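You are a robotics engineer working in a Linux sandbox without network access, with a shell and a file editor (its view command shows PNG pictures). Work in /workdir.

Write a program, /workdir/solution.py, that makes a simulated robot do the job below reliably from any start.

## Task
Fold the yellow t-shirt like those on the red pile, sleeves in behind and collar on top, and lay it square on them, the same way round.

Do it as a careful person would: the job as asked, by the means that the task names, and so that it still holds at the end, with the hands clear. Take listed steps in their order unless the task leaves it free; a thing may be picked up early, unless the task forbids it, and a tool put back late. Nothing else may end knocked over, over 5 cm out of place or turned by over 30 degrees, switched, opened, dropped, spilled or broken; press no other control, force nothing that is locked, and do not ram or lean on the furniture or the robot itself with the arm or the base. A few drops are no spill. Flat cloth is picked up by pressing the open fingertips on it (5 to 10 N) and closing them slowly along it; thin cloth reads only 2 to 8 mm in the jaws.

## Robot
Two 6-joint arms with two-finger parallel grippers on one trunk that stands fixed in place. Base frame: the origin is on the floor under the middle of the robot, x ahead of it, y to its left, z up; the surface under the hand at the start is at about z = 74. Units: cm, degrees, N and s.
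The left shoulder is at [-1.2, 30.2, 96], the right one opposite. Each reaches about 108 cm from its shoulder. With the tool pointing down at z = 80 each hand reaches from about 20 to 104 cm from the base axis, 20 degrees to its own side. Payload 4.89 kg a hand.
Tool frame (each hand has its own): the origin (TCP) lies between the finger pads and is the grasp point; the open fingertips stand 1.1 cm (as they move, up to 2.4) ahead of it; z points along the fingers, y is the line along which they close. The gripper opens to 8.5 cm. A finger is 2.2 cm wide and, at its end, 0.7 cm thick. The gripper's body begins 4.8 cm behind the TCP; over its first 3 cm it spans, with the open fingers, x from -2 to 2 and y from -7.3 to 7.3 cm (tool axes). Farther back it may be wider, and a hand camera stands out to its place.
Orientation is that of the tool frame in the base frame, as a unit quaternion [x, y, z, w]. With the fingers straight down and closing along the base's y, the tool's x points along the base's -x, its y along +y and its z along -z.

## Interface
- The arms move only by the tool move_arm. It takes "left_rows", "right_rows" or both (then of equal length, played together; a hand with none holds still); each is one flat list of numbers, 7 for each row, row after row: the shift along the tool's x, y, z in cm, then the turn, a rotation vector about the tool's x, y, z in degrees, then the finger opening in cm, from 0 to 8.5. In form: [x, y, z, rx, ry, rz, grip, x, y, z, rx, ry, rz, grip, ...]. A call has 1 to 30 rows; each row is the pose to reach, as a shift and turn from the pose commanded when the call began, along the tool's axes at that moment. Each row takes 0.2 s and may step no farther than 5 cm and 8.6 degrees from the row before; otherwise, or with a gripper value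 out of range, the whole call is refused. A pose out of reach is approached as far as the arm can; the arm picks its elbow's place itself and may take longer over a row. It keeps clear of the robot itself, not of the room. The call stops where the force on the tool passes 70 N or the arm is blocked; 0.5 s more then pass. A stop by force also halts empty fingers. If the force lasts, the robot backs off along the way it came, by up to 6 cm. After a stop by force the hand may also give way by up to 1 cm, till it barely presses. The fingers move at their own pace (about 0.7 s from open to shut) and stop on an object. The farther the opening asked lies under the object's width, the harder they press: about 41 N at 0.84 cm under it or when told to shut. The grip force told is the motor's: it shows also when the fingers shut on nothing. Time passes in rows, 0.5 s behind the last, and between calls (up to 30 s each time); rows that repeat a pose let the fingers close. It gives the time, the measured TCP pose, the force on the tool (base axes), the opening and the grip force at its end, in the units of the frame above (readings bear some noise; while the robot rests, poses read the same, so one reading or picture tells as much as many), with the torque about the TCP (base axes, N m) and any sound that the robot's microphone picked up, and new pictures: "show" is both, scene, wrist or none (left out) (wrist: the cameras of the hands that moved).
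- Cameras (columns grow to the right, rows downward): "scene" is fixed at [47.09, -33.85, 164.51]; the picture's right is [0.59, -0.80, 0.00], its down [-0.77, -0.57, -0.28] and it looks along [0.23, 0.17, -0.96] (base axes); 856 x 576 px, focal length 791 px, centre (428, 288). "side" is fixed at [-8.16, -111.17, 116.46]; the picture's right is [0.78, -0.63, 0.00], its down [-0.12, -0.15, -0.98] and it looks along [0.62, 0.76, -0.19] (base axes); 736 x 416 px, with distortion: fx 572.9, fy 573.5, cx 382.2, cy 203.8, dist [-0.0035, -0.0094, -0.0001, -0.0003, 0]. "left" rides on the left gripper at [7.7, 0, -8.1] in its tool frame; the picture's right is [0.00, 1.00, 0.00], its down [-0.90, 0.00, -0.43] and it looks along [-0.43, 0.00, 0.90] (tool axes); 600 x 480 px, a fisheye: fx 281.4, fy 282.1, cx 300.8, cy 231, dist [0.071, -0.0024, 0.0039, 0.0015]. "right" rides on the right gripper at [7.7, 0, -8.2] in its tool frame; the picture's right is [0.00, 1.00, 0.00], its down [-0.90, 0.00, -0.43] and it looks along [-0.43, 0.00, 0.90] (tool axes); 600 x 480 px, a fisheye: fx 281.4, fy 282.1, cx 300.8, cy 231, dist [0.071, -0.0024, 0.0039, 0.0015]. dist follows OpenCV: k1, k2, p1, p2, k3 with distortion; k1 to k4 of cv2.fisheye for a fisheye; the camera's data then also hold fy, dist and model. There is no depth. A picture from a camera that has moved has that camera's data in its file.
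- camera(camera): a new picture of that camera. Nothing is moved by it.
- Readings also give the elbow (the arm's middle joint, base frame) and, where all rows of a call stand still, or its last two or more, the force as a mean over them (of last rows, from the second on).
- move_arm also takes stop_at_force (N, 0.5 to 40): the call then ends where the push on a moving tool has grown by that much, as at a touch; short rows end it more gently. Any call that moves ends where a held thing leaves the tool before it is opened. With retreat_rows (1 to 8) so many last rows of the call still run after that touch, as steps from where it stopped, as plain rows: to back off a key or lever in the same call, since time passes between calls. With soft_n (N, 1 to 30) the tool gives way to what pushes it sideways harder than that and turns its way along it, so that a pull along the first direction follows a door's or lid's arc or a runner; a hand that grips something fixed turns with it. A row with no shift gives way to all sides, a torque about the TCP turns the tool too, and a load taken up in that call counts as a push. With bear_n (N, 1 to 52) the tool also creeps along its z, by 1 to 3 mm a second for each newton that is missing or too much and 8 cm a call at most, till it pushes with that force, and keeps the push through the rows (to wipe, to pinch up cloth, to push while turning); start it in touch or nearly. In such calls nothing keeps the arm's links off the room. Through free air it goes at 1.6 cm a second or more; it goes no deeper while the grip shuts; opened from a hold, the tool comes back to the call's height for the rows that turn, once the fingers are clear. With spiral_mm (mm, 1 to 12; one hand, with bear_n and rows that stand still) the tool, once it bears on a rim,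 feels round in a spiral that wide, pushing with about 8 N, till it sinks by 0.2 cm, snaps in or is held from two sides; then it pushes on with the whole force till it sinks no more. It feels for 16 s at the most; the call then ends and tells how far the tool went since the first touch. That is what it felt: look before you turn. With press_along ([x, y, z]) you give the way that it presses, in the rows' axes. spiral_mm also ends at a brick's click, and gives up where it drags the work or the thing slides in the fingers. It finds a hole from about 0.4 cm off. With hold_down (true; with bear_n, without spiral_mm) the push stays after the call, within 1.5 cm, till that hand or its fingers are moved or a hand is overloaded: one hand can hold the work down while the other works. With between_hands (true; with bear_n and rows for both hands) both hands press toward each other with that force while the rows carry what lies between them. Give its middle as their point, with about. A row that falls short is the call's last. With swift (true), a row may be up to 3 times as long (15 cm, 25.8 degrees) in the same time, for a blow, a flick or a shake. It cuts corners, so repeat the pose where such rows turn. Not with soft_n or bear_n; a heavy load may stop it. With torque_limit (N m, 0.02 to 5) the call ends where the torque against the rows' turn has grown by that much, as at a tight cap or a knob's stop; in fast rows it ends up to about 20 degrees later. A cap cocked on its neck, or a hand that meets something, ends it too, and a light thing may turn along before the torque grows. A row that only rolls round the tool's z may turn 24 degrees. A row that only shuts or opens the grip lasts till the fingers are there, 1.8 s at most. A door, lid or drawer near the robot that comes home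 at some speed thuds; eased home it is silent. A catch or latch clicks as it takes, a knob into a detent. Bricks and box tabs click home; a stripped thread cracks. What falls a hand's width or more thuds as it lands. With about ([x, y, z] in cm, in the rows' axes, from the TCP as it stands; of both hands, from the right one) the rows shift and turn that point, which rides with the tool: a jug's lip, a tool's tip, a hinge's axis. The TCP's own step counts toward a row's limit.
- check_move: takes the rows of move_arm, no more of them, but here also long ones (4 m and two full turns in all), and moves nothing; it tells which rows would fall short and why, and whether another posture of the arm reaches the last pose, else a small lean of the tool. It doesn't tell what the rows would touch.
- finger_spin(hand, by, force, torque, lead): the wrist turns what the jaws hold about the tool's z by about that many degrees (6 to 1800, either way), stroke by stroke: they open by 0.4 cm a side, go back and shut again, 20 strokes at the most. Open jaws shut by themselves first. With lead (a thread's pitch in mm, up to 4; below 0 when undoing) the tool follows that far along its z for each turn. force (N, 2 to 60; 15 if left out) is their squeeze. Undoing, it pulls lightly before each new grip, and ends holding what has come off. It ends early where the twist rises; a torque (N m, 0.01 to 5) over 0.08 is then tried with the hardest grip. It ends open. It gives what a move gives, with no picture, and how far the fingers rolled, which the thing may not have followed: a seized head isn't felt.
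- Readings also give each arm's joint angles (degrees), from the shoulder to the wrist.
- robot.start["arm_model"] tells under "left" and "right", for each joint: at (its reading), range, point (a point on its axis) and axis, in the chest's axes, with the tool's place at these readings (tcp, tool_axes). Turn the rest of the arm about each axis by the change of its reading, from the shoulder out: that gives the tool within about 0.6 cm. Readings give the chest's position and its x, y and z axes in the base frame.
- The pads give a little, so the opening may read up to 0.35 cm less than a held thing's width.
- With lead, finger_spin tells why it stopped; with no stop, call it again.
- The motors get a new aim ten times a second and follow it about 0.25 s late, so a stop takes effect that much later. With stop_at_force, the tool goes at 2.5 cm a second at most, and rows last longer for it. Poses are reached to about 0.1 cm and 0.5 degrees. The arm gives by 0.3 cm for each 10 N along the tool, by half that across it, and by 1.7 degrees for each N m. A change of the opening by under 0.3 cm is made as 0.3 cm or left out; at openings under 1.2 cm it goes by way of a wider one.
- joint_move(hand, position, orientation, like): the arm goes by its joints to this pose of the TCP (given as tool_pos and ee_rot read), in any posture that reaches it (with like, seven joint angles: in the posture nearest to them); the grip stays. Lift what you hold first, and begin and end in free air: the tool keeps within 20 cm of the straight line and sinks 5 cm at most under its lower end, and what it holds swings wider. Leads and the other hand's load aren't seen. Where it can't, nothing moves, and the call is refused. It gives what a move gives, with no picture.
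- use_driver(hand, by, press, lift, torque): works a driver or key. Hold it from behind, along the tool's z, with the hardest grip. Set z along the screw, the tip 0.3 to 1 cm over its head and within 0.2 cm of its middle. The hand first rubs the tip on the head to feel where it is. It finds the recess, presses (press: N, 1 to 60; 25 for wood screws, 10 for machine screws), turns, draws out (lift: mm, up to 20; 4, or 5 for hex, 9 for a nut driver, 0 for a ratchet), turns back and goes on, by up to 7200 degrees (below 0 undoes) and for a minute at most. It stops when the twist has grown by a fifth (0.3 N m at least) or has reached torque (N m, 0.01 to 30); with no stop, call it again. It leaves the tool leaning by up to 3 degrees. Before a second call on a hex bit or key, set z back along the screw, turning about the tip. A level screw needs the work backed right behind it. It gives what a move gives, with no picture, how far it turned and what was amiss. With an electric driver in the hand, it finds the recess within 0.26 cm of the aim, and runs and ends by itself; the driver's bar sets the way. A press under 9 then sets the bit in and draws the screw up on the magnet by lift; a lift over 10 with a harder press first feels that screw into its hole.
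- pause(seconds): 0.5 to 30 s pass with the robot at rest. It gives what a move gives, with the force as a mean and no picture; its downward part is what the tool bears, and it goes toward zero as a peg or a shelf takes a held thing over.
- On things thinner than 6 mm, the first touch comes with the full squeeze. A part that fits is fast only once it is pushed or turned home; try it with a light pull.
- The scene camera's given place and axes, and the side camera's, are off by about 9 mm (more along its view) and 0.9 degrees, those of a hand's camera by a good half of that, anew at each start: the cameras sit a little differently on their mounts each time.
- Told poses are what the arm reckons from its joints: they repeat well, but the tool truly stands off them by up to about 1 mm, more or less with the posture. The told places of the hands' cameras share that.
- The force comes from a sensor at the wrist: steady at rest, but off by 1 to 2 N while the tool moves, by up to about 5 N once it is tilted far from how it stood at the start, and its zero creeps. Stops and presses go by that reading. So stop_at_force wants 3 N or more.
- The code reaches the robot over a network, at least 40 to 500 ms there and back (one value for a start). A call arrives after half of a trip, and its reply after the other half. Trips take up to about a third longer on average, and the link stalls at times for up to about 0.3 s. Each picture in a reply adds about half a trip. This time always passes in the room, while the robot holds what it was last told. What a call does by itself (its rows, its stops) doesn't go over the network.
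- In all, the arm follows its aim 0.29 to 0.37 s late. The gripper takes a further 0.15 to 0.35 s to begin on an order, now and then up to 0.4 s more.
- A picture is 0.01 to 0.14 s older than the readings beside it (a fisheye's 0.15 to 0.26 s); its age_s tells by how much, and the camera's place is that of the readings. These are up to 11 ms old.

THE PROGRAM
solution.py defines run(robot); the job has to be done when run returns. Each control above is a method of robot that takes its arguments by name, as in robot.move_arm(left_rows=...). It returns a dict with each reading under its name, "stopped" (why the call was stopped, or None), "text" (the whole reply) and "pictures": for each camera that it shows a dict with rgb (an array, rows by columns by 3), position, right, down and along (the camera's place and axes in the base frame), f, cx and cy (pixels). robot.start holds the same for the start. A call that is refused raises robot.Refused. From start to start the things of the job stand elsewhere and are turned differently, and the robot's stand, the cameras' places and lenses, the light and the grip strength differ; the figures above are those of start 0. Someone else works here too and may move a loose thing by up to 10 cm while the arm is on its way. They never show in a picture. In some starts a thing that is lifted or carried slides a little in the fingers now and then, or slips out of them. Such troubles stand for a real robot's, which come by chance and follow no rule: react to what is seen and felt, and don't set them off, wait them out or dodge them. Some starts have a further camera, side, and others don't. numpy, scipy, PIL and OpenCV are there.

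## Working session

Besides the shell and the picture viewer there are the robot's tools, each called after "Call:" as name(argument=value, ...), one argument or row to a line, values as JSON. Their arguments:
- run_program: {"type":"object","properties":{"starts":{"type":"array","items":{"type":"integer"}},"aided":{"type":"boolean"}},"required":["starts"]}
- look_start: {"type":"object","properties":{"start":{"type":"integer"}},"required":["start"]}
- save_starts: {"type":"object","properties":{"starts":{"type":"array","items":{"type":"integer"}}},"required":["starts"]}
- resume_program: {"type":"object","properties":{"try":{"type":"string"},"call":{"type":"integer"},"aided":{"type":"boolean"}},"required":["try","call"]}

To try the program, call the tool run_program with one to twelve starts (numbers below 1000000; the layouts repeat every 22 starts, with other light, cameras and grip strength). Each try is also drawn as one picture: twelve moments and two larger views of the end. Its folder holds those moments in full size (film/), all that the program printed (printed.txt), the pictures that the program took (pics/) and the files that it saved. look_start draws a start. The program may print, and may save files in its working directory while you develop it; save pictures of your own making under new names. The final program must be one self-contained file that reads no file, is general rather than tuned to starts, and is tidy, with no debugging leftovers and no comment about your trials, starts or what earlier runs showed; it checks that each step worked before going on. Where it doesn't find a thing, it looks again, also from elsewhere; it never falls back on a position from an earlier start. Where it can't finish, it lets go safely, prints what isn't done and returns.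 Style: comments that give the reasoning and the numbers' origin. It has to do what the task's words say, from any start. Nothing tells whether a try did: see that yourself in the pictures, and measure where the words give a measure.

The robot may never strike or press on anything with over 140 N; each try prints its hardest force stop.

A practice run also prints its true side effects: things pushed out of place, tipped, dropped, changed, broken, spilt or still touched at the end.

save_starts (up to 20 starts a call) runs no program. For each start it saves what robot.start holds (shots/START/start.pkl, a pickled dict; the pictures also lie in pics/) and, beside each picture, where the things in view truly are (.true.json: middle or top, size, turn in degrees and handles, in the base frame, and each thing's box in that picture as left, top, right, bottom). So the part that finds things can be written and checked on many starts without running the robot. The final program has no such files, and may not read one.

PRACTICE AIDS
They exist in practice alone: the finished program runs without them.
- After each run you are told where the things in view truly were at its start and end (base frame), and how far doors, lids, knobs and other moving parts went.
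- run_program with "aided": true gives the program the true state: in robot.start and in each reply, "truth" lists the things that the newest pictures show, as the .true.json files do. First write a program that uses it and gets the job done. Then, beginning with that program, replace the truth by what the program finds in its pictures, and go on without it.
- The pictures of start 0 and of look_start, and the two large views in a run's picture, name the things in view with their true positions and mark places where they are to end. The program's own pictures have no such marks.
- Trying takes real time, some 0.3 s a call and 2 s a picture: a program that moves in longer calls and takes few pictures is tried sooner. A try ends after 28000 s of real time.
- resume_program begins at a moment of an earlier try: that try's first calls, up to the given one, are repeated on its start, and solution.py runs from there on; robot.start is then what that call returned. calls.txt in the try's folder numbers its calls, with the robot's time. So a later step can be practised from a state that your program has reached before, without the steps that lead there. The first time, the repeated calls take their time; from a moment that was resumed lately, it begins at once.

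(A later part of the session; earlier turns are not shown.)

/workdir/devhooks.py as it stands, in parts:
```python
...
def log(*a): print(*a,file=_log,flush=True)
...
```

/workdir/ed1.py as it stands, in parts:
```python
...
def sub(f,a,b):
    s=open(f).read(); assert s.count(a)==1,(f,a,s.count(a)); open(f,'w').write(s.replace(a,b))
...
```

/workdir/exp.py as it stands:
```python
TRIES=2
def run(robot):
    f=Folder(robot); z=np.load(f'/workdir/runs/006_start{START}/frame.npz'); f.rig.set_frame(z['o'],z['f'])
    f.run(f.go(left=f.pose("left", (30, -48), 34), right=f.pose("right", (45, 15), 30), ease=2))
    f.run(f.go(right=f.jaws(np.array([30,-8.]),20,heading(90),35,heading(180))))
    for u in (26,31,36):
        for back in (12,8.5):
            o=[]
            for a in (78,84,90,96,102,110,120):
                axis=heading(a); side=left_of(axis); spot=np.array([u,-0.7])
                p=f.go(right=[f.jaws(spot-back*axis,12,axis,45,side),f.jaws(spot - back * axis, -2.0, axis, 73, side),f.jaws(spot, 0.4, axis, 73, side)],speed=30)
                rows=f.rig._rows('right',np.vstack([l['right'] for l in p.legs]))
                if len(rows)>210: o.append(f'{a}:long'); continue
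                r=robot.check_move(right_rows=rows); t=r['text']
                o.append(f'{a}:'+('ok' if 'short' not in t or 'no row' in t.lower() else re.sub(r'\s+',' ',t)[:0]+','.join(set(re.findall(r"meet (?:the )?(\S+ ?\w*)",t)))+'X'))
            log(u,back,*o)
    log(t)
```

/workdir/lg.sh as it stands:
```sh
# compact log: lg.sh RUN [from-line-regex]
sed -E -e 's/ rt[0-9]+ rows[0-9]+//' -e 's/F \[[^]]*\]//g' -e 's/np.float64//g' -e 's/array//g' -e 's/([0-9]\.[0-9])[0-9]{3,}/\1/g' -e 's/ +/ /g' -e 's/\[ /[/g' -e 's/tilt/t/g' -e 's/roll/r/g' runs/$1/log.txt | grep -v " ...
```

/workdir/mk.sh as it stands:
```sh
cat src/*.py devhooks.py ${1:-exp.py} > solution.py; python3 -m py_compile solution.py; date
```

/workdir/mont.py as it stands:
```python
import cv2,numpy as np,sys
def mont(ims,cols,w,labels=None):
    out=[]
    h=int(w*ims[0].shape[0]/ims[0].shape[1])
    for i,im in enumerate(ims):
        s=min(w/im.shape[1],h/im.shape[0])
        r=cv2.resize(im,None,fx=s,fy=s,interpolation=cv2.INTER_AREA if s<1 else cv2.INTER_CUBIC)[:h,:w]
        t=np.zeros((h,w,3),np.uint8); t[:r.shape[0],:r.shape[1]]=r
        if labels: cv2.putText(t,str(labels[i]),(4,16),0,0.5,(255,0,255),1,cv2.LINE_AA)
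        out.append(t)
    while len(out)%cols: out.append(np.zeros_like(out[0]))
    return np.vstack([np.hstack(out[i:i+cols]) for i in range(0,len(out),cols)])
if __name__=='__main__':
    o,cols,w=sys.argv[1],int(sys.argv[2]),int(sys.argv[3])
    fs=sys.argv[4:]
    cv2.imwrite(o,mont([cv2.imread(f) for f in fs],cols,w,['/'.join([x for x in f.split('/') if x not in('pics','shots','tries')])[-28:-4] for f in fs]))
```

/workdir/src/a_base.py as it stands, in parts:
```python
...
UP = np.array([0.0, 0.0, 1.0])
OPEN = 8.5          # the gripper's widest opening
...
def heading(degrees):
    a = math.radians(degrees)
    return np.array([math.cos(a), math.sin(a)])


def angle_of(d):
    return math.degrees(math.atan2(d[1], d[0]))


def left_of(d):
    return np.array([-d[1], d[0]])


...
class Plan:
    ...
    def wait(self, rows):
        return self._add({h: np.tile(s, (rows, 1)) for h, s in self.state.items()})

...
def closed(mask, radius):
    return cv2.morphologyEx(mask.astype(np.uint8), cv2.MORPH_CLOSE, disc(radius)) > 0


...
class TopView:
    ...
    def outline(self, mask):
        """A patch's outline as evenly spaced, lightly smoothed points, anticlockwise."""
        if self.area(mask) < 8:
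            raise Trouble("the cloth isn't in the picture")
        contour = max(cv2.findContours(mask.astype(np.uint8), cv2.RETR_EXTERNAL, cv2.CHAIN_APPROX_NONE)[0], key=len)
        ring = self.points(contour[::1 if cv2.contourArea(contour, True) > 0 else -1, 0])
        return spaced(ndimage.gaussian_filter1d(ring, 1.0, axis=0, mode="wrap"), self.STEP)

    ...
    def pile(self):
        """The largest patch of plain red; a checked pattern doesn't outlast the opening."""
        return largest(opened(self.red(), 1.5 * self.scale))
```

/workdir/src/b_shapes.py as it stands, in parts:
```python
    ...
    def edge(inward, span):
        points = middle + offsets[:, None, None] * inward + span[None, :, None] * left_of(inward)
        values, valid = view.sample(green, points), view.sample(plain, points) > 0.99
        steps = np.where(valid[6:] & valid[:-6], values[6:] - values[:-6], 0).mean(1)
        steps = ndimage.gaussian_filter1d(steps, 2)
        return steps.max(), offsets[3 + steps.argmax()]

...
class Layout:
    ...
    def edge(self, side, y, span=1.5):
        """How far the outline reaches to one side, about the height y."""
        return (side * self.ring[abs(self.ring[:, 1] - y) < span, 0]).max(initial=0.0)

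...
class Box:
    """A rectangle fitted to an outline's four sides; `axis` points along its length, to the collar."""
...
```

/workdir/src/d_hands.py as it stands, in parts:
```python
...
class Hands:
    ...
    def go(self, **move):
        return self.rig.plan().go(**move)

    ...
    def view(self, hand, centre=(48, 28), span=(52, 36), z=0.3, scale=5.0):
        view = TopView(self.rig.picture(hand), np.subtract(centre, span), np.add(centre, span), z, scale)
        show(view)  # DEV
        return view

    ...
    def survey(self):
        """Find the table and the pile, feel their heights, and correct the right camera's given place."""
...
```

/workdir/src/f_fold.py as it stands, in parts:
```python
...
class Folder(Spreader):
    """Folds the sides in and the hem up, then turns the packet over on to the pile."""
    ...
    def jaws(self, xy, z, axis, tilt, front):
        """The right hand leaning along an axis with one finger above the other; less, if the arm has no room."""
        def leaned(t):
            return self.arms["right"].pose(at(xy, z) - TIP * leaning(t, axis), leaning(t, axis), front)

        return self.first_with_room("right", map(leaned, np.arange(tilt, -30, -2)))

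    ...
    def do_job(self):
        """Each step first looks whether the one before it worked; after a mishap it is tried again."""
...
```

```bash
cd /workdir; cat src/f_fold.py; cat zv.py; cat tv.py; cat ed1.py; ls runs | tail -30
```

```text
# ---------------------------------------------------------------- folding and stacking

class Folder(Spreader):
    """Folds the sides in and the hem up, then turns the packet over on to the pile."""

    OVERHANG = 6.5   # of the fold, past the table's edge: room for a finger under it
    NIP = 3.0        # a fold bears little weight, and a smaller pleat leaves less of a lump
    NEAT = 2.5       # the task's allowance in size and place

    def half_widths(self):
        """At the hem and at the cuff; the hem ends underneath, and is kept narrower so that it stays hidden."""
        return {"left": self.pile.width / 2 - 1.0, "right": self.pile.width / 2 + 0.5}

    def fold_right(self):
        layout = self.spread()
        # Drawn 8 cm from the wall, the other side can be pinched with upright hands.
        room = self.pile.beyond(layout.place(np.linspace(Layout.HEM, Layout.HALF[5], 12))).min()
        self.fold_side(layout, 1, self.half_widths(), np.clip(room - 3, 2, 8))

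    def fold_left(self):
        layout = Layout(self.look(), (-1,))
        halves = self.half_widths()
        right = {"left": layout.edge(1, 4), "right": layout.edge(1, Layout.CUFF[1])}
        log("layout", layout.origin, angle_of(layout.axis), layout.misfits, layout.sleeves, right, halves)  # DEV
        error = right["right"] - halves["right"]
        if not layout.fits(-1, 3.5) or abs(error) > 3.2:
            raise Spoilt("the first side isn't folded straight")
        # Half of the first fold's error goes into the width, and half into the collar's place.
        self.fold_side(layout, -1, {h: 2 * halves[h] - right[h] + error / 2 for h in halves})

    def fold_side(self, layout, side, halves, draw=0.0):
        """Carry the hem corner and the cuff over the fold's line in low arcs, after drawing them outward."""
        spots = self.pinch_side(layout, side, self.NIP)
        (hem, hem_front), (cuff, cuff_front) = spots.values()
        out, steps = -side * left_of(layout.axis), []
        if draw > 0:
            def drawn(hem, share, z):
                """Raised cloth sags, and so draws the shirt by a quarter of its height more."""
                return self.poses(left=(hem + out * (share * draw - z / 4), z, hem_front),
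                                  right=(cuff + out * (share * draw - z / 8 - 1.3), z / 2 + 5.2, cuff_front))

            # Wherever a rumple had left the hem corner, it goes where the pattern has it.
            proper = layout.place(Layout.HEM + Layout.INSIDE)
            steps = [drawn(hem, 0, 4), drawn((hem + proper) / 2, 0.6, 6), drawn(proper, 1, 1.5), drawn(proper, 1, 1.5)]
            spots["left"] = proper, hem_front
        # The pinch gathers 0.9 cm of the way, and the fold's roundness takes a little more.
        # With a radius under 2.2 cm the hem's narrow flap wouldn't turn over.
        radius = {h: max(2.2, (xy - layout.origin) @ out - halves[h] - 1.2) for h, (xy, _) in spots.items()}
        # A taut side seam would drag the armpit over too far, and a slack one would leave the waist wide.
        # It lies right with the pinches 33 cm apart, less what jaws that close aslant have gathered from it.
        apart = (cuff - spots["left"][0]) @ layout.axis + abs(hem_front @ out) + abs(cuff_front @ out)
        drop = {"left": 0.0, "right": np.clip(apart - 33, -1, 5)}
        log("fold", spots, radius, drop, draw)  # DEV

        def swung(a):
            return self.poses(**{h: (xy + out * (draw - radius[h] * (1 - math.cos(a))) - layout.axis * drop[h] * math.sin(a / 2),
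                                     min(0.9 * radius[h] + 0.5, 7) * math.sin(a) + 1.3 * a / math.pi, front)
                                 for h, (xy, front) in spots.items()})

        steps += [swung(a) for a in np.radians(range(60 if steps else 30, 181, 30))]
        self.run(self.go(**through(*steps), speed=18, ease=2))
        self.release("left", "right", sweep=-4.5 * out, right=1.3)

    def fold_half(self):
        """Draw the strip toward the robot by its hem, and fold that up over the table's edge."""
        view = self.look()
        strip = Box(view.outline(view.shirt()), heading(90))
        axis = strip.axis
        log("strip", strip.centre, angle_of(axis), strip.width, strip.length, strip.beyond(strip.ring).max(), strip.beyond(strip.ring).min())  # DEV
        show(view, [], [strip.corners()])  # DEV
        if (abs(strip.width - self.pile.width) > self.NEAT + 0.7 or abs(strip.length - Layout.COLLAR[1]) > 4
                or strip.beyond(strip.ring).max() > 3 or axis[1] < 0.93):
            raise Spoilt("the sides aren't folded to the pile's width")
        spots = {}
        for hand, side in (("left", -1), ("right", 1)):
            inward = side * left_of(axis)
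            corner = strip.ring[np.argmax(strip.ring @ (-inward - axis))]
            # The near finger lands just outside the hem, as a stub left hanging would curl under.
            spots[hand] = (corner + 2.0 * inward + max(1.2, self.NIP / 2 + 0.8 - corner[1]) * axis, inward)
        self.pinch(self.NIP, **spots)
        collar, length = strip.point(0, 1), self.pile.length + 1.5
        # Where the collar has to stop, and where the fold then comes to lie.
        stop = collar - axis * (collar[1] / axis[1] - length + self.OVERHANG)
        fold = stop - length * axis
        # From the fold to each pinch, less the 1 cm that the pinch gathers and the fold's roundness.
        flap = {h: (collar - xy) @ axis - length - 2.7 for h, (xy, _) in spots.items()}
        log("half", spots, stop, flap)  # DEV

        def both(share, extra, z):
            return self.poses(**{h: (xy + axis * ((fold - xy) @ axis + share * flap[h] + extra), z, front)
                                 for h, (xy, front) in spots.items()})

        # The hem is drawn high, or the strip's own weight would pull it off the table.
        # From 20 cm up it sags in a chain's curve that is 10 cm longer than it is wide.
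        start = (spots["left"][0] - fold) @ axis
        self.run(self.go(**through(both(0, start - 2, 6), both(0, start - 9, 14), both(-1, 6.6, 20)), speed=18, ease=3))
        self.run(self.go(**through(both(0, -3, 23), both(0.35, 0, 21.5), both(0.7, 0, 14), both(0.92, 0, 7), both(1, 0, 3)),
                         speed=20, ease=2))
        self.release("left", "right", sweep=3 * axis)

    def jaws(self, xy, z, axis, tilt, front):
        """The right hand leaning along an axis with one finger above the other; less, if the arm has no room."""
        def leaned(t):
            return self.arms["right"].pose(at(xy, z) - TIP * leaning(t, axis), leaning(t, axis), front)

        return self.first_with_room("right", map(leaned, np.arange(tilt, -30, -2)))

    def stack(self):
        """Clamp the packet's overhanging fold, hang it, turn it round, and lay it on the pile collar first."""
        self.run(self.go(left=self.pose("left", (30, -48), 34), right=self.pose("right", (45, 15), 30), grip=OPEN, ease=2))
        self.measure_pile(self.pile.centre)
        view = self.look_for_packet()
        packet = Box(view.outline(view.shirt()), heading(90))
        axis, side = packet.axis, left_of(packet.axis)
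        edge = near_edge(view, packet.centre[0])
        # The fingertips stop 0.7 cm short of the table's edge.
        spot = packet.centre + axis * (edge - 0.7 - packet.centre[1]) / axis[1]
        depth, hang = (spot - packet.point(0, -1)) @ axis, (packet.point(0, 1) - spot) @ axis
        log("packet", packet.centre, angle_of(axis), packet.width, packet.length, packet.beyond(packet.ring).max(), "edge", edge, depth, hang)  # DEV
        show(view, [spot], [packet.corners()])  # DEV
        if max(abs(packet.width - self.pile.width), abs(packet.length - self.pile.length)) > self.NEAT + 0.7 or depth < 2:
            raise Spoilt("the packet isn't folded to the pile's size")

        # The overhang droops, so the jaws come up to it from below.
        self.run(self.go(right=[self.jaws(spot - 13 * axis, 20, axis, 35, side),
                                self.jaws(spot - 12 * axis, -2.0, axis, 73, side)], ease=2)
                 .go(right=self.jaws(spot, 0.4, axis, 73, side), speed=12).wait(1))
        self.run(self.rig.plan().grip(right=0.0), look=True)
        if not self.holds("right"):
            self.run(self.go(right=self.jaws(spot - 12 * axis, -2.0, axis, 73, side), grip=OPEN))
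            raise Trouble("the jaws missed the packet")
        self.run(self.go(right=[self.jaws(spot + 0.8 * hang * (1 - math.cos(a)) * axis, (hang + 5) * math.sin(a), axis, tilt, side)
                                for a, tilt in zip(np.radians([20, 45, 70, 90]), (62, 42, 18, 0))], speed=18, ease=3))
        self.lay_on_pile(hang)

    def look_for_packet(self):
        self.look_at((26, 10), 36)
        view = self.view("right", (30, 10), (34, 26), 1.5, 8.0)
        return view

    def lay_on_pile(self, hang):
        pile, top = self.pile, self.pile_top

        def above(run, z, tilt):
            """`run` is the way still to go toward the robot."""
            return self.jaws(pile.centre + pile.axis * (pile.length / 2 + 0.9 - hang + run), top + z, pile.axis, tilt, -left_of(pile.axis))

        hover = above(hang + 3, hang + 4, 0)
        halfway = self.pose("right", (self.tips("right")[:2] + hover[:2]) / 2, top + hang + 5)
        self.run(self.go(right=[halfway, hover], ease=6).wait(2), look=True)
        before = pile.centre
        pile.follow(self.view("right", pile.centre, 28, top - 1, 4.0))
        if norm(pile.centre - before) > 0:
            self.run(self.go(right=above(hang + 3, hang + 4, 0), ease=6).wait(1))
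        # Leaning the hand by over 50 degrees would bring its knuckles down on the pile.
        path = [above(run * (hang + 3), 1.5 + z * hang, tilt)
                for run, z, tilt in ((0.82, 0.84, 10), (0.55, 0.62, 26), (0.27, 0.33, 42), (0, 0, 50))]
        self.run(self.go(right=path, speed=14, ease=2))
        depth = pile.length + 2 - hang
        self.run(self.rig.plan().grip(right=3.0).go(right=[above(-depth - 1, 3, 44), above(-depth - 3, 12, 20)], speed=12))

    def inspect(self):
        pile = self.pile
        self.look_at(pile.centre + (0, 6), self.pile_top + 26)
        view = self.view("right", pile.centre, 24, self.pile_top + 1.2, 10.0)
        shirt = Box(view.outline(view.shirt()), pile.axis)
        show(view, [], [pile.corners(), shirt.corners()])  # DEV
        edges = np.array([pile.beyond(shirt.point(*side)) for side in ((-1, 0), (1, 0), (0, -1), (0, 1))])
        log("final", edges, shirt.width - pile.width, shirt.length - pile.length, angle_of(shirt.axis) - angle_of(pile.axis))  # DEV
        print("final", edges, round(shirt.width - pile.width, 1), round(shirt.length - pile.length, 1))  # DEV

    def do_job(self):
        """Each step first looks whether the one before it worked; after a mishap it is tried again."""
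        steps = [self.fold_right, self.fold_left, self.fold_half, self.stack, self.inspect]
        done = 0
        for _ in range(TRIES):
            try:
                for step in steps[done:]:
                    step()
                    done += 1
                return
            except Lost:
                raise
            except Trouble as trouble:
                print("again:", trouble)
                log("TROUBLE", trouble)  # DEV
                done = 0 if isinstance(trouble, Spoilt) else done
                self.let_go()
        raise Lost("too many steps went wrong")
"""zv.py SCALE lo_u,lo_v,hi_u,hi_v RUN:i,j : zoomed right-camera pictures by index"""
from dev import *
import sys
sc=float(sys.argv[1]); b=[float(x) for x in sys.argv[2].split(',')]; ims=[];lab=[]
for a in sys.argv[3:]:
    run,idx=a.split(':'); fs=[x for x in sorted(glob.glob(f'runs/{run}/pics/*_right.json')) if json.load(open(x))['position'][2]>112 and json.load(open(x))['along'][2]<-0.8]
    for i in idx.split(','):
        p=os.path.basename(fs[int(i)])[:-5]; ims.append(draw(runview(run,p,b[:2],b[2:4],b[4] if len(b)>4 else 0.8,sc))); lab.append(run.replace('_start','s')+' '+p[:3])
w=ims[0].shape[1]; cv2.imwrite('v/a.png',mont(ims,min(len(ims),1700//w),w,lab))
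"""tv.py COLS W RUN:i,j : saved top views, cropped to the yellow"""
import sys,cv2,numpy as np,glob
from mont import mont
ims=[];lab=[];c=int(sys.argv[1]);w=int(sys.argv[2])
for a in sys.argv[3:]:
    run,idx=a.split(':'); fs=sorted(glob.glob(f'runs/{run}/top*.png'))
    for i in idx.split(','):
        try: f=fs[int(i)]
        except IndexError: continue
        im=cv2.imread(f); b,g,r=[im[...,k].astype(float)+2 for k in range(3)]
        m=cv2.morphologyEx(((b/g<0.5)&(r/g<1.8)&(g>40)).astype(np.uint8),cv2.MORPH_OPEN,np.ones((7,7)))
        if m.any():
            ys,xs=np.nonzero(m); s=int(max(np.ptp(ys),np.ptp(xs))*0.5*1.3)+5; cy,cx=(ys.min()+ys.max())//2,(xs.min()+xs.max())//2
            im=cv2.getRectSubPix(im,(2*s,2*s),(float(cx),float(cy)))
        ims.append(cv2.resize(im,(w,w),interpolation=cv2.INTER_CUBIC)); lab.append(run.replace('_start','s')+' '+f[-6:-4])
cv2.imwrite('v/a.png',mont(ims,min(c,len(ims)),w,lab))
import re
def sub(f,a,b):
    s=open(f).read(); assert s.count(a)==1,(f,a,s.count(a)); open(f,'w').write(s.replace(a,b))
def between(f,a,b,new):
    s=open(f).read(); i=s.index(a); j=s.index(b,i) if b else len(s); open(f,'w').write(s[:i]+new+s[j:])
011_start12
012_start12
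013_start12
014_start12
015_start12
016_start12
017_start12
018_start12
019_start12
020_start25
020_start27
020_start32
021_start25
022_start25
023_start25
024_start25
025_start25
026_start32
027_start25
028_start32
029_start32
030_start32
031_start32
032_start32
033_start25
034_start25
035_start2
035_start3
035_start5
035_start9
```

View /workdir/start0/pics/000_scene.png

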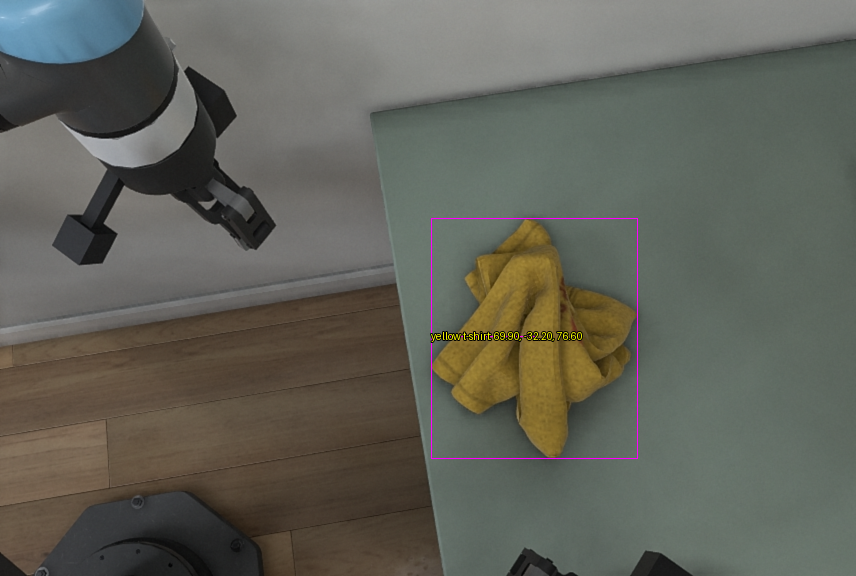

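```bash
cd /workdir; sed -i 's/f.rig._rows/p._rows/' exp.py; sh mk.sh; cat runs/034_start25/log.txt | grep -v truth | tail -12 | cut -c1-420
```

```text
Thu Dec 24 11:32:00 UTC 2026
t162.0 rt548 rows11 l [ 28.2 -18.5  19.3] tilt0 roll-102 w0.32 F [ 0.1 -0.5 -0.8] r [ 37.5 -18.6  19.9] tilt17 roll21 w0.40 F [-0.6  1.4  0. ] 
t165.8 rt583 rows15 l [29.7 12.5  3.3] tilt11 roll-98 w0.32 F [-0.4 -1.1  0.6] r [39.  11.5  3.3] tilt18 roll53 w0.40 F [-0.5  0.6  0.9] 
t168.2 rt606 rows5 l [29.9 16.  11.7] tilt20 roll-98 w2.52 F [-0.7 -1.6 -0.1] r [39.2 15.  11.6] tilt12 roll54 w2.48 F [0.3 1.3 0. ] 
t172.5 rt613 rows17 l [ 30.  -48.1  33.7] tilt0 roll-14 w8.52 F [ 0.1 -0.6 -0.2] r [44.9 15.  30. ] tilt0 roll-31 w8.52 F [-0.2  0.5 -0.3] 
t175.3 rt619 rows10 l [ 30.  -48.1  33.7] tilt0 roll-14 w8.52 F [ 0.1 -0.6 -0.2] r [69.9 36.5 28. ] tilt0 roll-1 w8.52 F [-1.1  0.1 -0.6] 
pile 4.079985614136367 [69.8 30.7] 90.08388424546415 20.10388095029056 22.75462508865718
t179.1 rt626 rows14 l [ 30.  -48.1  33.7] tilt0 roll-14 w8.52 F [ 0.2 -0.6 -0.3] r [25.9 10.  35.8] tilt0 roll-49 w8.52 F [ 0.1  0.4 -0.3] 
packet [33.7  7.3] 80.95493905887093 20.74740485309546 22.74901479179568 1.0068706102376446 edge -0.1999999999999975 3.0752212253718336 19.67379356642385
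t183.9 rt633 rows27 l [ 30.  -48.1  33.7] tilt0 roll-14 w8.52 F [ 0.1 -0.6 -0.2] r [ 30.6 -12.7   1.2] tilt67 roll-26 w8.48 F [0.6 1.5 3.9] 
   SHORT right [32.  -3.2  1.1] [ 30.3 -14.9   2.2] right hand out of reach, approached as far as the arm can: row 19 (row 19: the arm would meet the robot's body; short by 1.6 cm and 3.0 degrees) | right joints allow a turn about the tool's z of: [0.0, -100.0]
an arm fell short of its aim
[{'name': 'yellow t-shirt', 'centre': [62.0, -25.9, 75.0], 'corners': [[65.4, -11.3, 72.8], [48.8, -25.4, 74.5], [63.0, -41.0, 75.5], [75.7, -28.3, 75.9]], 'top_z': 80.3, 'own_corners': [[66.5, -38.2, 75.7], [74.9, -30.4, 76.0], [60.1, -26.9, 74.9], [63.8, -23.5, 74.8]], 'lies_open': 0.27, 'neck': [70.2, -36.5, 74.2]}]
```

Call:
run_program(
  starts=[3,9,2,5],
)

```text
start 3: the program ran to its end; ended at 19 s after 44 calls; force stops 0; side effects: none; picture: runs/036_start3/film.png
truly, at the start (base frame, cm): yellow t-shirt middle [76.5, -38.4, 76.6], its own corners (two of the hem, then the upper outer ends) [[70.5, -38.6, 74.6], [74.6, -35.2, 74.2], [76.2, -41.9, 74.1], [81.6, -24.7, 74.7]], the middle of its top edge [81.6, -36.3, 74.2], 20% lying open; folded red t-shirt middle [54.9, -69.7, 77.1], turned -135.0 degrees; folded red t-shirt middle [55.0, -70.9, 75.0], turned -138.0 degrees
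truly, at the end (base frame, cm): yellow t-shirt middle [76.5, -38.4, 76.6], its own corners (two of the hem, then the upper outer ends) [[70.5, -38.6, 74.6], [74.6, -35.2, 74.2], [76.2, -41.9, 74.1], [81.6, -24.7, 74.7]], the middle of its top edge [81.6, -36.3, 74.2], 20% lying open

start 9: the program ran to its end; ended at 14 s after 44 calls; force stops 0; side effects: none; picture: runs/036_start9/film.png
truly, at the start (base frame, cm): yellow t-shirt middle [84.7, -37.9, 76.6], its own corners (two of the hem, then the upper outer ends) [[80.5, -33.8, 74.6], [85.8, -34.3, 74.2], [82.1, -40.1, 74.1], [98.1, -32.0, 74.7]], the middle of its top edge [89.8, -40.1, 74.2], 20% lying open; folded red t-shirt middle [48.9, -71.4, 77.1], turned -149.0 degrees; folded red t-shirt middle [48.4, -72.9, 75.0], turned -151.0 degrees
truly, at the end (base frame, cm): yellow t-shirt middle [84.7, -37.9, 76.6], its own corners (two of the hem, then the upper outer ends) [[80.5, -33.8, 74.6], [85.8, -34.3, 74.2], [82.1, -40.1, 74.1], [98.1, -32.0, 74.7]], the middle of its top edge [89.8, -40.1, 74.2], 20% lying open

start 2: the program ran to its end; ended at 14 s after 44 calls; force stops 0; side effects: none; picture: runs/036_start2/film.png
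truly, at the start (base frame, cm): yellow t-shirt middle [78.9, -34.7, 76.6], its own corners (two of the hem, then the upper outer ends) [[73.3, -32.7, 74.6], [78.4, -31.0, 74.2], [77.4, -37.9, 74.1], [88.7, -23.9, 74.7]], the middle of its top edge [84.5, -34.6, 74.2], 20% lying open; folded red t-shirt middle [58.4, -67.9, 77.1], turned -150.0 degrees; folded red t-shirt middle [58.0, -69.2, 75.0], turned -153.0 degrees
truly, at the end (base frame, cm): yellow t-shirt middle [78.9, -34.7, 76.6], its own corners (two of the hem, then the upper outer ends) [[73.3, -32.7, 74.6], [78.4, -31.0, 74.2], [77.4, -37.9, 74.1], [88.7, -23.9, 74.7]], the middle of its top edge [84.5, -34.6, 74.2], 20% lying open

start 5: the program ran to its end; ended at 11 s after 44 calls; force stops 0; side effects: none; picture: runs/036_start5/film.png
truly, at the start (base frame, cm): yellow t-shirt middle [74.9, -36.0, 76.6], its own corners (two of the hem, then the upper outer ends) [[70.5, -32.0, 74.6], [75.9, -32.4, 74.2], [72.3, -38.3, 74.1], [88.1, -29.7, 74.7]], the middle of its top edge [80.1, -38.0, 74.2], 20% lying open; folded red t-shirt middle [45.3, -58.4, 77.1], turned -129.0 degrees; folded red t-shirt middle [46.1, -59.6, 75.0], turned -132.0 degrees
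truly, at the end (base frame, cm): yellow t-shirt middle [74.9, -36.0, 76.6], its own corners (two of the hem, then the upper outer ends) [[70.5, -32.0, 74.6], [75.9, -32.4, 74.2], [72.3, -38.3, 74.1], [88.1, -29.7, 74.7]], the middle of its top edge [80.1, -38.0, 74.2], 20% lying open
```

```bash
cd /workdir; for s in 3 9 2 5; do echo == $s; grep -v truth runs/036_start$s/log.txt | tail -9 | cut -c1-260; done
```

```text
== 3
t2.5 rt1 rows8 l [ 30. -48.  34.] tilt0 roll-15 w8.51 F [-0.2  0.1 -0.5] r [45. 15. 30.] tilt0 roll-32 w8.51 F [ 0.  -0.1 -0.2] 
t6.0 rt4 rows13 l [ 30. -48.  34.] tilt0 roll-15 w8.51 F [-0.6  0.3  0.8] r [30. -8. 20.] tilt34 roll16 w8.51 F [-1.3  0.6  1.2] 
26 12 78:robot's bodyX 84:ok 90:ok 96:ok 102:ok 110:ok 120:ok
26 8.5 78:robot's bodyX 84:ok 90:ok 96:ok 102:ok 110:ok 120:ok
31 12 78:robot's bodyX 84:ok 90:ok 96:ok 102:ok 110:robot's bodyX 120:robot's bodyX
31 8.5 78:robot's bodyX 84:ok 90:ok 96:ok 102:ok 110:ok 120:ok
36 12 78:robot's bodyX 84:ok 90:ok 96:robot's bodyX 102:robot's bodyX 110:robot's bodyX 120:robot's bodyX
36 8.5 78:robot's bodyX 84:ok 90:ok 96:ok 102:ok 110:robot's bodyX 120:robot's bodyX
right hand would fall short: row 8, 9, 10, 11 (row 8: the arm would meet the robot's body; short by 3.3 cm and 6.0 degrees; another posture of the arm reaches the last pose)
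== 9
t2.6 rt2 rows8 l [ 30.  -48.   33.9] tilt0 roll-20 w8.53 F [-0.4  0.6  0.3] r [45.  15.  29.9] tilt0 roll-33 w8.53 F [ 0.   0.  -0.2] 
t6.1 rt4 rows13 l [ 30.  -48.   33.9] tilt0 roll-20 w8.53 F [-0.4  0.5  0.2] r [30. -8. 20.] tilt35 roll21 w8.53 F [-0.1  1.  -0.2] 
26 12 78:robot's bodyX 84:ok 90:ok 96:ok 102:ok 110:ok 120:ok
26 8.5 78:ok 84:ok 90:ok 96:ok 102:ok 110:ok 120:ok
31 12 78:ok 84:ok 90:ok 96:ok 102:ok 110:ok 120:ok
31 8.5 78:ok 84:ok 90:ok 96:ok 102:ok 110:ok 120:ok
36 12 78:ok 84:ok 90:ok 96:ok 102:ok 110:ok 120:ok
36 8.5 78:ok 84:ok 90:ok 96:ok 102:ok 110:ok 120:ok
every row is in reach
== 2
t3.4 rt3 rows8 l [ 30. -48.  34.] tilt0 roll-25 w8.52 F [-1.   0.4 -0.9] r [45.1 15.1 30. ] tilt0 roll-36 w8.52 F [0.2 0.4 0.6] 
t7.0 rt5 rows13 l [ 30. -48.  34.] tilt0 roll-25 w8.52 F [-1.2  0.8 -1. ] r [30.  -8.  20.1] tilt35 roll15 w8.52 F [0.  1.9 0.6] 
26 12 78:robot's bodyX 84:ok 90:ok 96:ok 102:ok 110:ok 120:ok
26 8.5 78:robot's bodyX 84:ok 90:ok 96:ok 102:ok 110:ok 120:ok
31 12 78:robot's bodyX 84:ok 90:ok 96:ok 102:ok 110:ok 120:ok
31 8.5 78:robot's bodyX 84:ok 90:ok 96:ok 102:ok 110:ok 120:ok
36 12 78:robot's bodyX 84:ok 90:ok 96:ok 102:ok 110:ok 120:robot's bodyX
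36 8.5 78:robot's bodyX 84:ok 90:ok 96:ok 102:ok 110:ok 120:ok
every row is in reach
== 5
t2.3 rt2 rows8 l [ 30. -48.  34.] tilt0 roll-13 w8.53 F [ 0.1 -0.1 -0.1] r [45. 15. 30.] tilt0 roll-32 w8.53 F [ 0.   0.  -0.2] 
t5.6 rt4 rows13 l [ 30. -48.  34.] tilt0 roll-13 w8.53 F [ 0.3 -0.1 -0.2] r [30.2 -8.1 20.1] tilt35 roll16 w8.53 F [-0.8  1.2 -2.6] 
26 12 78:robot's bodyX 84:ok 90:ok 96:ok 102:ok 110:ok 120:ok
26 8.5 78:robot's bodyX 84:ok 90:ok 96:ok 102:ok 110:ok 120:ok
31 12 78:robot's bodyX 84:ok 90:ok 96:ok 102:robot's bodyX 110:robot's bodyX 120:robot's bodyX
31 8.5 78:robot's bodyX 84:ok 90:ok 96:ok 102:ok 110:ok 120:ok
36 12 78:robot's bodyX 84:ok 90:ok 96:robot's bodyX 102:robot's bodyX 110:robot's bodyX 120:robot's bodyX
36 8.5 78:robot's bodyX 84:ok 90:ok 96:ok 102:robot's bodyX 110:robot's bodyX 120:robot's bodyX
right hand would fall short: row 8, 9, 10, 11 (row 8: the arm would meet the robot's body; short by 3.8 cm and 7.0 degrees; another posture of the arm reaches the last pose)
```

```bash
cd /workdir; ls runs/029_start32 runs/029_start32/film runs/034_start25; sh lg.sh 029_start32 200 xx | tail -32
```

```text
runs/029_start32:
calls.txt
film
film.png
frame.npz
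log.txt
pics
printed.txt
solution.py
state.pkl
top01.png
top02.png
top03.png
top04.png
top05.png
top06.png
top07.png
top08.png
top09.png
top10.png

runs/029_start32/film:
00_77s.png
01_89s.png
02_94s.png
03_110s.png
04_116s.png
05_139s.png
06_148s.png
07_168s.png
08_178s.png
09_201s.png
10_215s.png
11_228s.png

runs/034_start25:
calls.txt
film
film.png
frame.npz
log.txt
pics
printed.txt
solution.py
state.pkl
top01.png
top02.png
top03.png
top04.png
top05.png
 truth [30.2 3.4 3.2] [18.7 2.4 1.3] [27.2 36.3 3. ] [23.9 35.3 1.2] [28. 47.5 0.2] 0.46 78.2
half {'left': (([20.7, 3.1]), ([1., -0.])), 'right': (([32.9, 2.9]), ([-1., 0.]))} [27.9 16.8] {'left': (21.0), 'right': (20.7)}
t177.7 l [19.9 -17.2 19.4] t1 r-108 w0.59 r [32.1 -17.5 19.8] t11 r19 w0.41 
 truth [28.2 -17.7 21.3] [17.7 -18. 20.3] [26.2 7.3 3. ] [22.9 6.2 1.1] [26.6 18.6 0.2] 0.38 95.9
t182.2 l [21.2 14.8 3.2] t14 r-102 w0.56 r [33.3 14. 3.1] t9 r48 w0.41 
 truth [29.9 15.3 4.9] [18.9 13.9 4.1] [26.5 7.8 2.7] [22.9 6.3 0.9] [26.6 18.6 0.2] 0.23 79.7
t184.3 l [21.3 14.7 11.6] t15 r-102 w2.57 r [33.3 14. 11.3] t11 r49 w2.52 
 truth [30.2 18.7 0.5] [20.9 19.6 2.3] [26.6 7.7 2.8] [22.8 6.3 0.9] [26.5 18.6 0.2] 0.24 78.6
t188.7 l [30.2 -48. 33.8] t0 r-12 w8.52 r [45. 14.9 29.9] t0 r-32 w8.52 
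 truth [30.2 18.7 0.5] [20.9 19.6 2.3] [26.6 7.7 2.8] [22.8 6.3 0.9] [26.5 18.6 0.2] 0.24 78.6
t191.2 l [30.2 -47.9 33.9] t0 r-13 w8.52 r [65.9 31.6 28. ] t0 r-4 w8.52 
 truth [30.2 18.7 0.5] [20.9 19.6 2.3] [26.6 7.7 2.8] [22.8 6.3 0.9] [26.5 18.6 0.2] 0.24 78.6
pile 4.0 [66. 25.7] 59.8 20.2 22.8
t194.9 l [30.2 -47.9 33.9] t0 r-12 w8.52 r [26. 9.9 36. ] t0 r-48 w8.52 
 truth [30.2 18.7 0.5] [20.9 19.6 2.3] [26.6 7.7 2.8] [22.8 6.3 0.9] [26.5 18.6 0.2] 0.24 78.6
packet [27.2 8.2] 90.9 18.0 22.3 0.5 edge 0.6 2.8 19.4
t201.5 l [30.2 -47.9 33.9] t0 r-12 w8.52 r [27.2 0.2 0.3] t73 r35 w8.52 
 truth [30.2 18.7 0.5] [20.9 19.6 2.3] [26.6 7.7 2.8] [22.8 6.3 0.9] [26.5 18.6 0.2] 0.24 78.6
t204.2 l [30.2 -47.9 33.9] t0 r-12 w8.52 r [27.2 0.1 0.5] t73 r35 w0.92 
 truth [30.4 18.4 0.5] [21. 19.2 2.4] [26.6 7.3 2.6] [23. 6. 0.9] [26.7 18.3 0.2] 0.23 78.6
t208.1 l [30.2 -47.9 33.9] t0 r-13 w8.52 r [27.1 15.7 24.3] t0 r46 w0.80 
 truth [30.1 15.9 4.5] [20.2 15. 3.2] [26.6 18.2 16.5] [23.5 15. 17.8] [26.4 15.2 5.6] 0.09 102.2
t216.6 l [30.2 -47.9 33.9] t0 r-12 w8.52 r [73.1 37.9 27.5] t0 r-117 w0.77 
 truth [68.8 38.9 5.7] [78.6 34.1 5.9] [71.6 35.9 19.5] [76.2 36.5 20.7] [74.3 38.8 8.7] 0.09 105.3
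follow [401.3 374.4 373.5 370.6] [0.2 0. ]
t220.7 l [30.2 -47.9 33.9] t0 r-12 w8.52 r [61.8 18.5 5.7] t49 r-144 w0.71 
 truth [64.8 40. 5.3] [78.5 31.3 4.6] [65.7 25.5 4.6] [68.4 22.1 6.7] [70.8 32.7 4.5] 0.23 83.9
t223.4 l [30.2 -47.9 33.9] t0 r-12 w8.52 r [58.8 13.4 16.1] t19 r-145 w3.04 
 truth [64.6 40. 4.9] [78.6 31.2 4.5] [65.8 25.6 4.6] [68.7 22.1 6.6] [71.1 32.7 4.3] 0.25 82.4
t228.0 l [30.2 -47.9 33.9] t0 r-12 w8.52 r [66. 31.6 30.1] t0 r-5 w8.52 
 truth [64.6 40. 4.9] [78.6 31.2 4.5] [65.8 25.6 4.6] [68.7 22.1 6.6] [71.1 32.7 4.3] 0.25 82.4
final [-0.9 -0.2 -0.1 -0.5] -1.1 -0.5 -2.3
```

View /workdir/runs/029_start32/film.png

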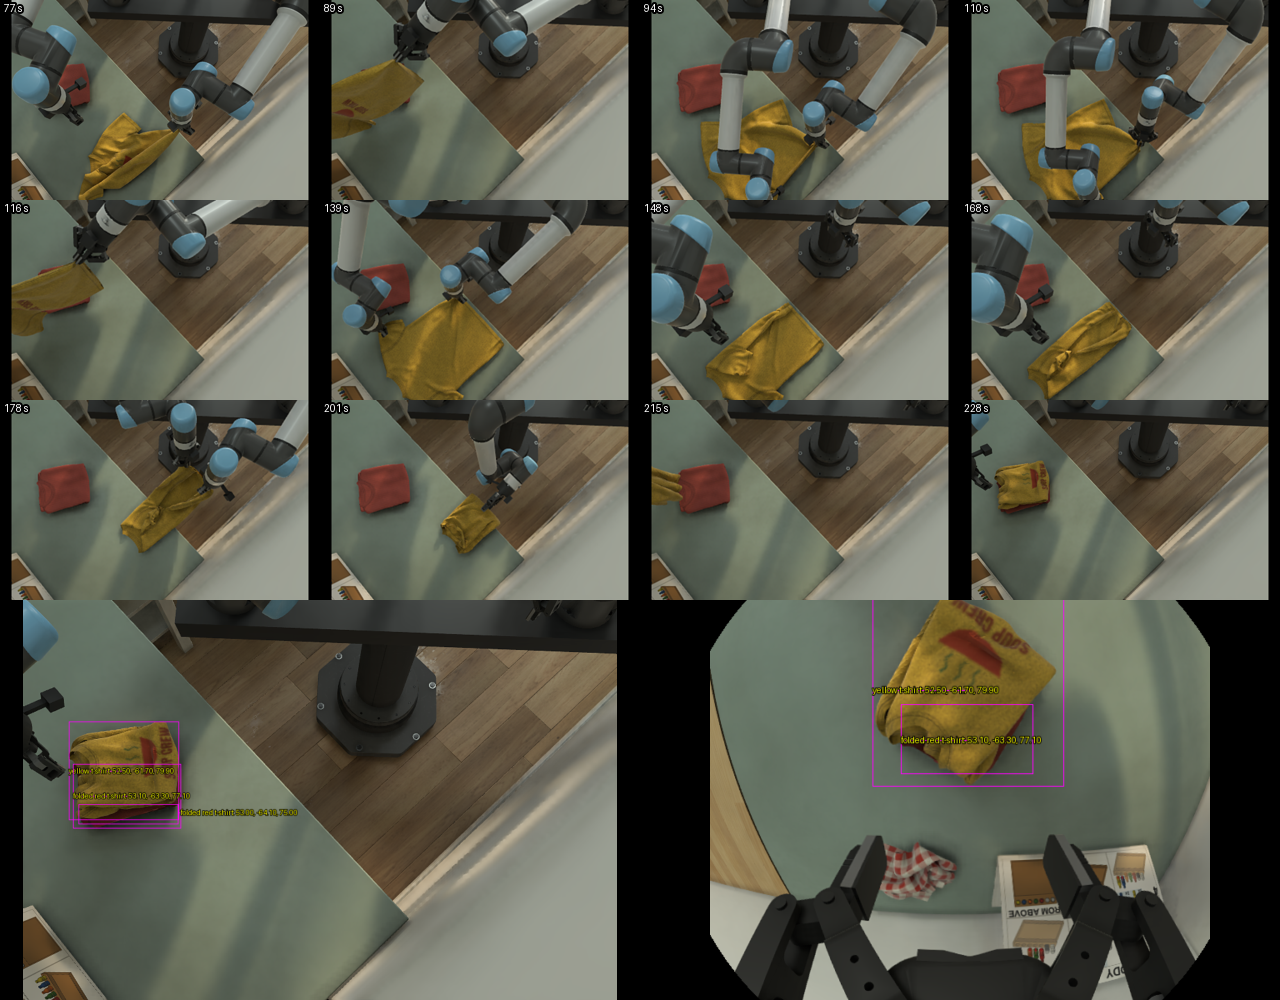

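```bash
cd /workdir; cat > e.py <<'EOF'
from ed1 import *
f='src/f_fold.py'
sub(f,'''        axis = strip.axis
''','''        axis = self.axis = strip.axis
''')
sub(f,'''        packet = Box(view.outline(view.shirt()), heading(90))
        axis, side = packet.axis, left_of(packet.axis)
''','''        packet = Box(view.outline(view.shirt()), self.axis)
        # The strip showed its direction better. More than 5 degrees aslant, the arm would meet the robot's body.
        axis = heading(np.clip((2 * angle_of(self.axis) + angle_of(packet.axis)) / 3, 85, 95))
        side = left_of(axis)
''')
sub(f,'''        self.run(self.go(right=[self.jaws(spot - 13 * axis, 20, axis, 35, side),
                                self.jaws(spot - 12 * axis, -2.0, axis, 73, side)], ease=2)
                 .go(right=self.jaws(spot, 0.4, axis, 73, side), speed=12).wait(1))''',
'''        before = self.jaws(spot - (depth + 5) * axis, -2.0, axis, 73, side)
        self.run(self.go(right=[self.jaws(spot - (depth + 8) * axis, 20, axis, 35, side), before], ease=2)
                 .go(right=self.jaws(spot, 0.4, axis, 73, side), speed=12).wait(1))''')
sub(f,'''self.go(right=self.jaws(spot - 12 * axis, -2.0, axis, 73, side), grip=OPEN)''','''self.go(right=before, grip=OPEN)''')
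sub(f,'''        shirt = Box(view.outline(view.shirt()), pile.axis)''','''        # Closing by 1 cm takes in the print's letters, which reach the fold's edge.
        shirt = Box(view.outline(closed(view.shirt(), view.scale)), pile.axis)''')
sub(f,'''    NEAT = 2.5       # the task's allowance in size and place
''','''    NEAT = 2.5       # the task's allowance in size and place
    axis = heading(90)   # from the hem to the collar, as last seen
''')
EOF
python3 e.py
cat > exp_full.py <<'EOF'
TRIES=3
def run(robot):
    f=Folder(robot)
    try:
        f.survey(); f.do_job()
    except Trouble as t:
        print('gave up',t); log('GAVE UP',t)
EOF
sh mk.sh exp_full.py; nproc
```

```text
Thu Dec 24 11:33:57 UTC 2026
2
```

Call:
run_program(
  starts=[44,45,46,48],
  aided=true,
)

```text
start 44: the program crashed; ended at 35 s after 12 calls; force stops 0; side effects: none; picture: runs/037_start44/film.png
truly, at the start (base frame, cm): yellow t-shirt middle [69.9, -32.2, 76.6], its own corners (two of the hem, then the upper outer ends) [[64.9, -28.9, 74.6], [70.3, -28.5, 74.2], [67.7, -34.9, 74.1], [82.0, -24.0, 74.7]], the middle of its top edge [75.3, -33.4, 74.2], 20% lying open; folded red t-shirt middle [45.0, -61.6, 77.1], turned -137.0 degrees; folded red t-shirt middle [44.9, -63.0, 75.0], turned -140.0 degrees
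truly, at the end (base frame, cm): yellow t-shirt middle [69.9, -32.2, 76.6], its own corners (two of the hem, then the upper outer ends) [[64.9, -28.9, 74.6], [70.3, -28.5, 74.2], [67.7, -34.9, 74.1], [82.0, -24.0, 74.7]], the middle of its top edge [75.3, -33.4, 74.2], 20% lying open
Traceback (most recent call last):
  File "solution.py", line 1235, in run
    f.survey(); f.do_job()
                ~~~~~~~~^^
  File "solution.py", line 1185, in do_job
    step()
    ~~~~^^
  File "solution.py", line 1018, in fold_right
    layout = self.spread()
  File "solution.py", line 870, in spread
    sides = [side for side in (1, -1) if self.can_take(layout, side)]
                                         ~~~~~~~~~~~~~^^^^^^^^^^^^^^
  File "solution.py", line 882, in can_take
    hem, cuff = layout.place(list(layout.holds(side).values()))
                                  ~~~~~~~~~~~~^^^^^^
  File "solution.py", line 542, in holds
    hem = low[np.argmax(low @ (side, -1))] + self.INSIDE * (side, 1)
              ~~~~~~~~~^^^^^^^^^^^^^^^^^^
ValueError: attempt to get argmax of an empty sequence

start 45: the program crashed; ended at 35 s after 12 calls; force stops 0; side effects: none; picture: runs/037_start45/film.png
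truly, at the start (base frame, cm): yellow t-shirt middle [67.7, -35.4, 76.6], its own corners (two of the hem, then the upper outer ends) [[62.4, -32.6, 74.6], [67.7, -31.7, 74.2], [65.7, -38.3, 74.1], [78.8, -26.0, 74.7]], the middle of its top edge [73.2, -36.1, 74.2], 20% lying open; folded red t-shirt middle [38.8, -66.1, 77.1], turned -128.0 degrees; folded red t-shirt middle [39.7, -67.2, 75.0], turned -130.0 degrees
truly, at the end (base frame, cm): yellow t-shirt middle [67.7, -35.4, 76.6], its own corners (two of the hem, then the upper outer ends) [[62.4, -32.6, 74.6], [67.7, -31.7, 74.2], [65.7, -38.3, 74.1], [78.8, -26.0, 74.7]], the middle of its top edge [73.2, -36.1, 74.2], 20% lying open
Traceback (most recent call last):
  File "solution.py", line 1235, in run
    f.survey(); f.do_job()
                ~~~~~~~~^^
  File "solution.py", line 1185, in do_job
    step()
    ~~~~^^
  File "solution.py", line 1018, in fold_right
    layout = self.spread()
  File "solution.py", line 870, in spread
    sides = [side for side in (1, -1) if self.can_take(layout, side)]
                                         ~~~~~~~~~~~~~^^^^^^^^^^^^^^
  File "solution.py", line 882, in can_take
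    hem, cuff = layout.place(list(layout.holds(side).values()))
                                  ~~~~~~~~~~~~^^^^^^
  File "solution.py", line 542, in holds
    hem = low[np.argmax(low @ (side, -1))] + self.INSIDE * (side, 1)
              ~~~~~~~~~^^^^^^^^^^^^^^^^^^
ValueError: attempt to get argmax of an empty sequence

start 46: the program crashed; ended at 36 s after 12 calls; force stops 0; side effects: none; picture: runs/037_start46/film.png
truly, at the start (base frame, cm): yellow t-shirt middle [78.9, -34.7, 76.6], its own corners (two of the hem, then the upper outer ends) [[73.3, -32.7, 74.6], [78.4, -31.0, 74.2], [77.4, -37.9, 74.1], [88.7, -23.9, 74.7]], the middle of its top edge [84.5, -34.6, 74.2], 20% lying open; folded red t-shirt middle [58.4, -67.9, 77.1], turned -150.0 degrees; folded red t-shirt middle [58.0, -69.2, 75.0], turned -153.0 degrees
truly, at the end (base frame, cm): yellow t-shirt middle [78.9, -34.7, 76.6], its own corners (two of the hem, then the upper outer ends) [[73.3, -32.7, 74.6], [78.4, -31.0, 74.2], [77.4, -37.9, 74.1], [88.7, -23.9, 74.7]], the middle of its top edge [84.5, -34.6, 74.2], 20% lying open
Traceback (most recent call last):
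  File "solution.py", line 1235, in run
    f.survey(); f.do_job()
                ~~~~~~~~^^
  File "solution.py", line 1185, in do_job
    step()
    ~~~~^^
  File "solution.py", line 1018, in fold_right
    layout = self.spread()
  File "solution.py", line 870, in spread
    sides = [side for side in (1, -1) if self.can_take(layout, side)]
                                         ~~~~~~~~~~~~~^^^^^^^^^^^^^^
  File "solution.py", line 882, in can_take
    hem, cuff = layout.place(list(layout.holds(side).values()))
                                  ~~~~~~~~~~~~^^^^^^
  File "solution.py", line 542, in holds
    hem = low[np.argmax(low @ (side, -1))] + self.INSIDE * (side, 1)
              ~~~~~~~~~^^^^^^^^^^^^^^^^^^
ValueError: attempt to get argmax of an empty sequence

start 48: the program crashed; ended at 38 s after 12 calls; force stops 0; side effects: none; picture: runs/037_start48/film.png
truly, at the start (base frame, cm): yellow t-shirt middle [74.4, -39.2, 76.6], its own corners (two of the hem, then the upper outer ends) [[68.4, -39.4, 74.6], [72.6, -35.9, 74.2], [74.1, -42.7, 74.1], [79.6, -25.5, 74.7]], the middle of its top edge [79.5, -37.1, 74.2], 20% lying open; folded red t-shirt middle [49.4, -72.0, 77.1], turned -164.0 degrees; folded red t-shirt middle [49.3, -72.8, 75.0], turned -167.0 degrees
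truly, at the end (base frame, cm): yellow t-shirt middle [74.4, -39.2, 76.6], its own corners (two of the hem, then the upper outer ends) [[68.4, -39.4, 74.6], [72.6, -35.9, 74.2], [74.1, -42.7, 74.1], [79.6, -25.5, 74.7]], the middle of its top edge [79.5, -37.1, 74.2], 20% lying open
Traceback (most recent call last):
  File "solution.py", line 1235, in run
    f.survey(); f.do_job()
                ~~~~~~~~^^
  File "solution.py", line 1185, in do_job
    step()
    ~~~~^^
  File "solution.py", line 1018, in fold_right
    layout = self.spread()
  File "solution.py", line 870, in spread
    sides = [side for side in (1, -1) if self.can_take(layout, side)]
                                         ~~~~~~~~~~~~~^^^^^^^^^^^^^^
  File "solution.py", line 882, in can_take
    hem, cuff = layout.place(list(layout.holds(side).values()))
                                  ~~~~~~~~~~~~^^^^^^
  File "solution.py", line 542, in holds
    hem = low[np.argmax(low @ (side, -1))] + self.INSIDE * (side, 1)
              ~~~~~~~~~^^^^^^^^^^^^^^^^^^
ValueError: attempt to get argmax of an empty sequence
```

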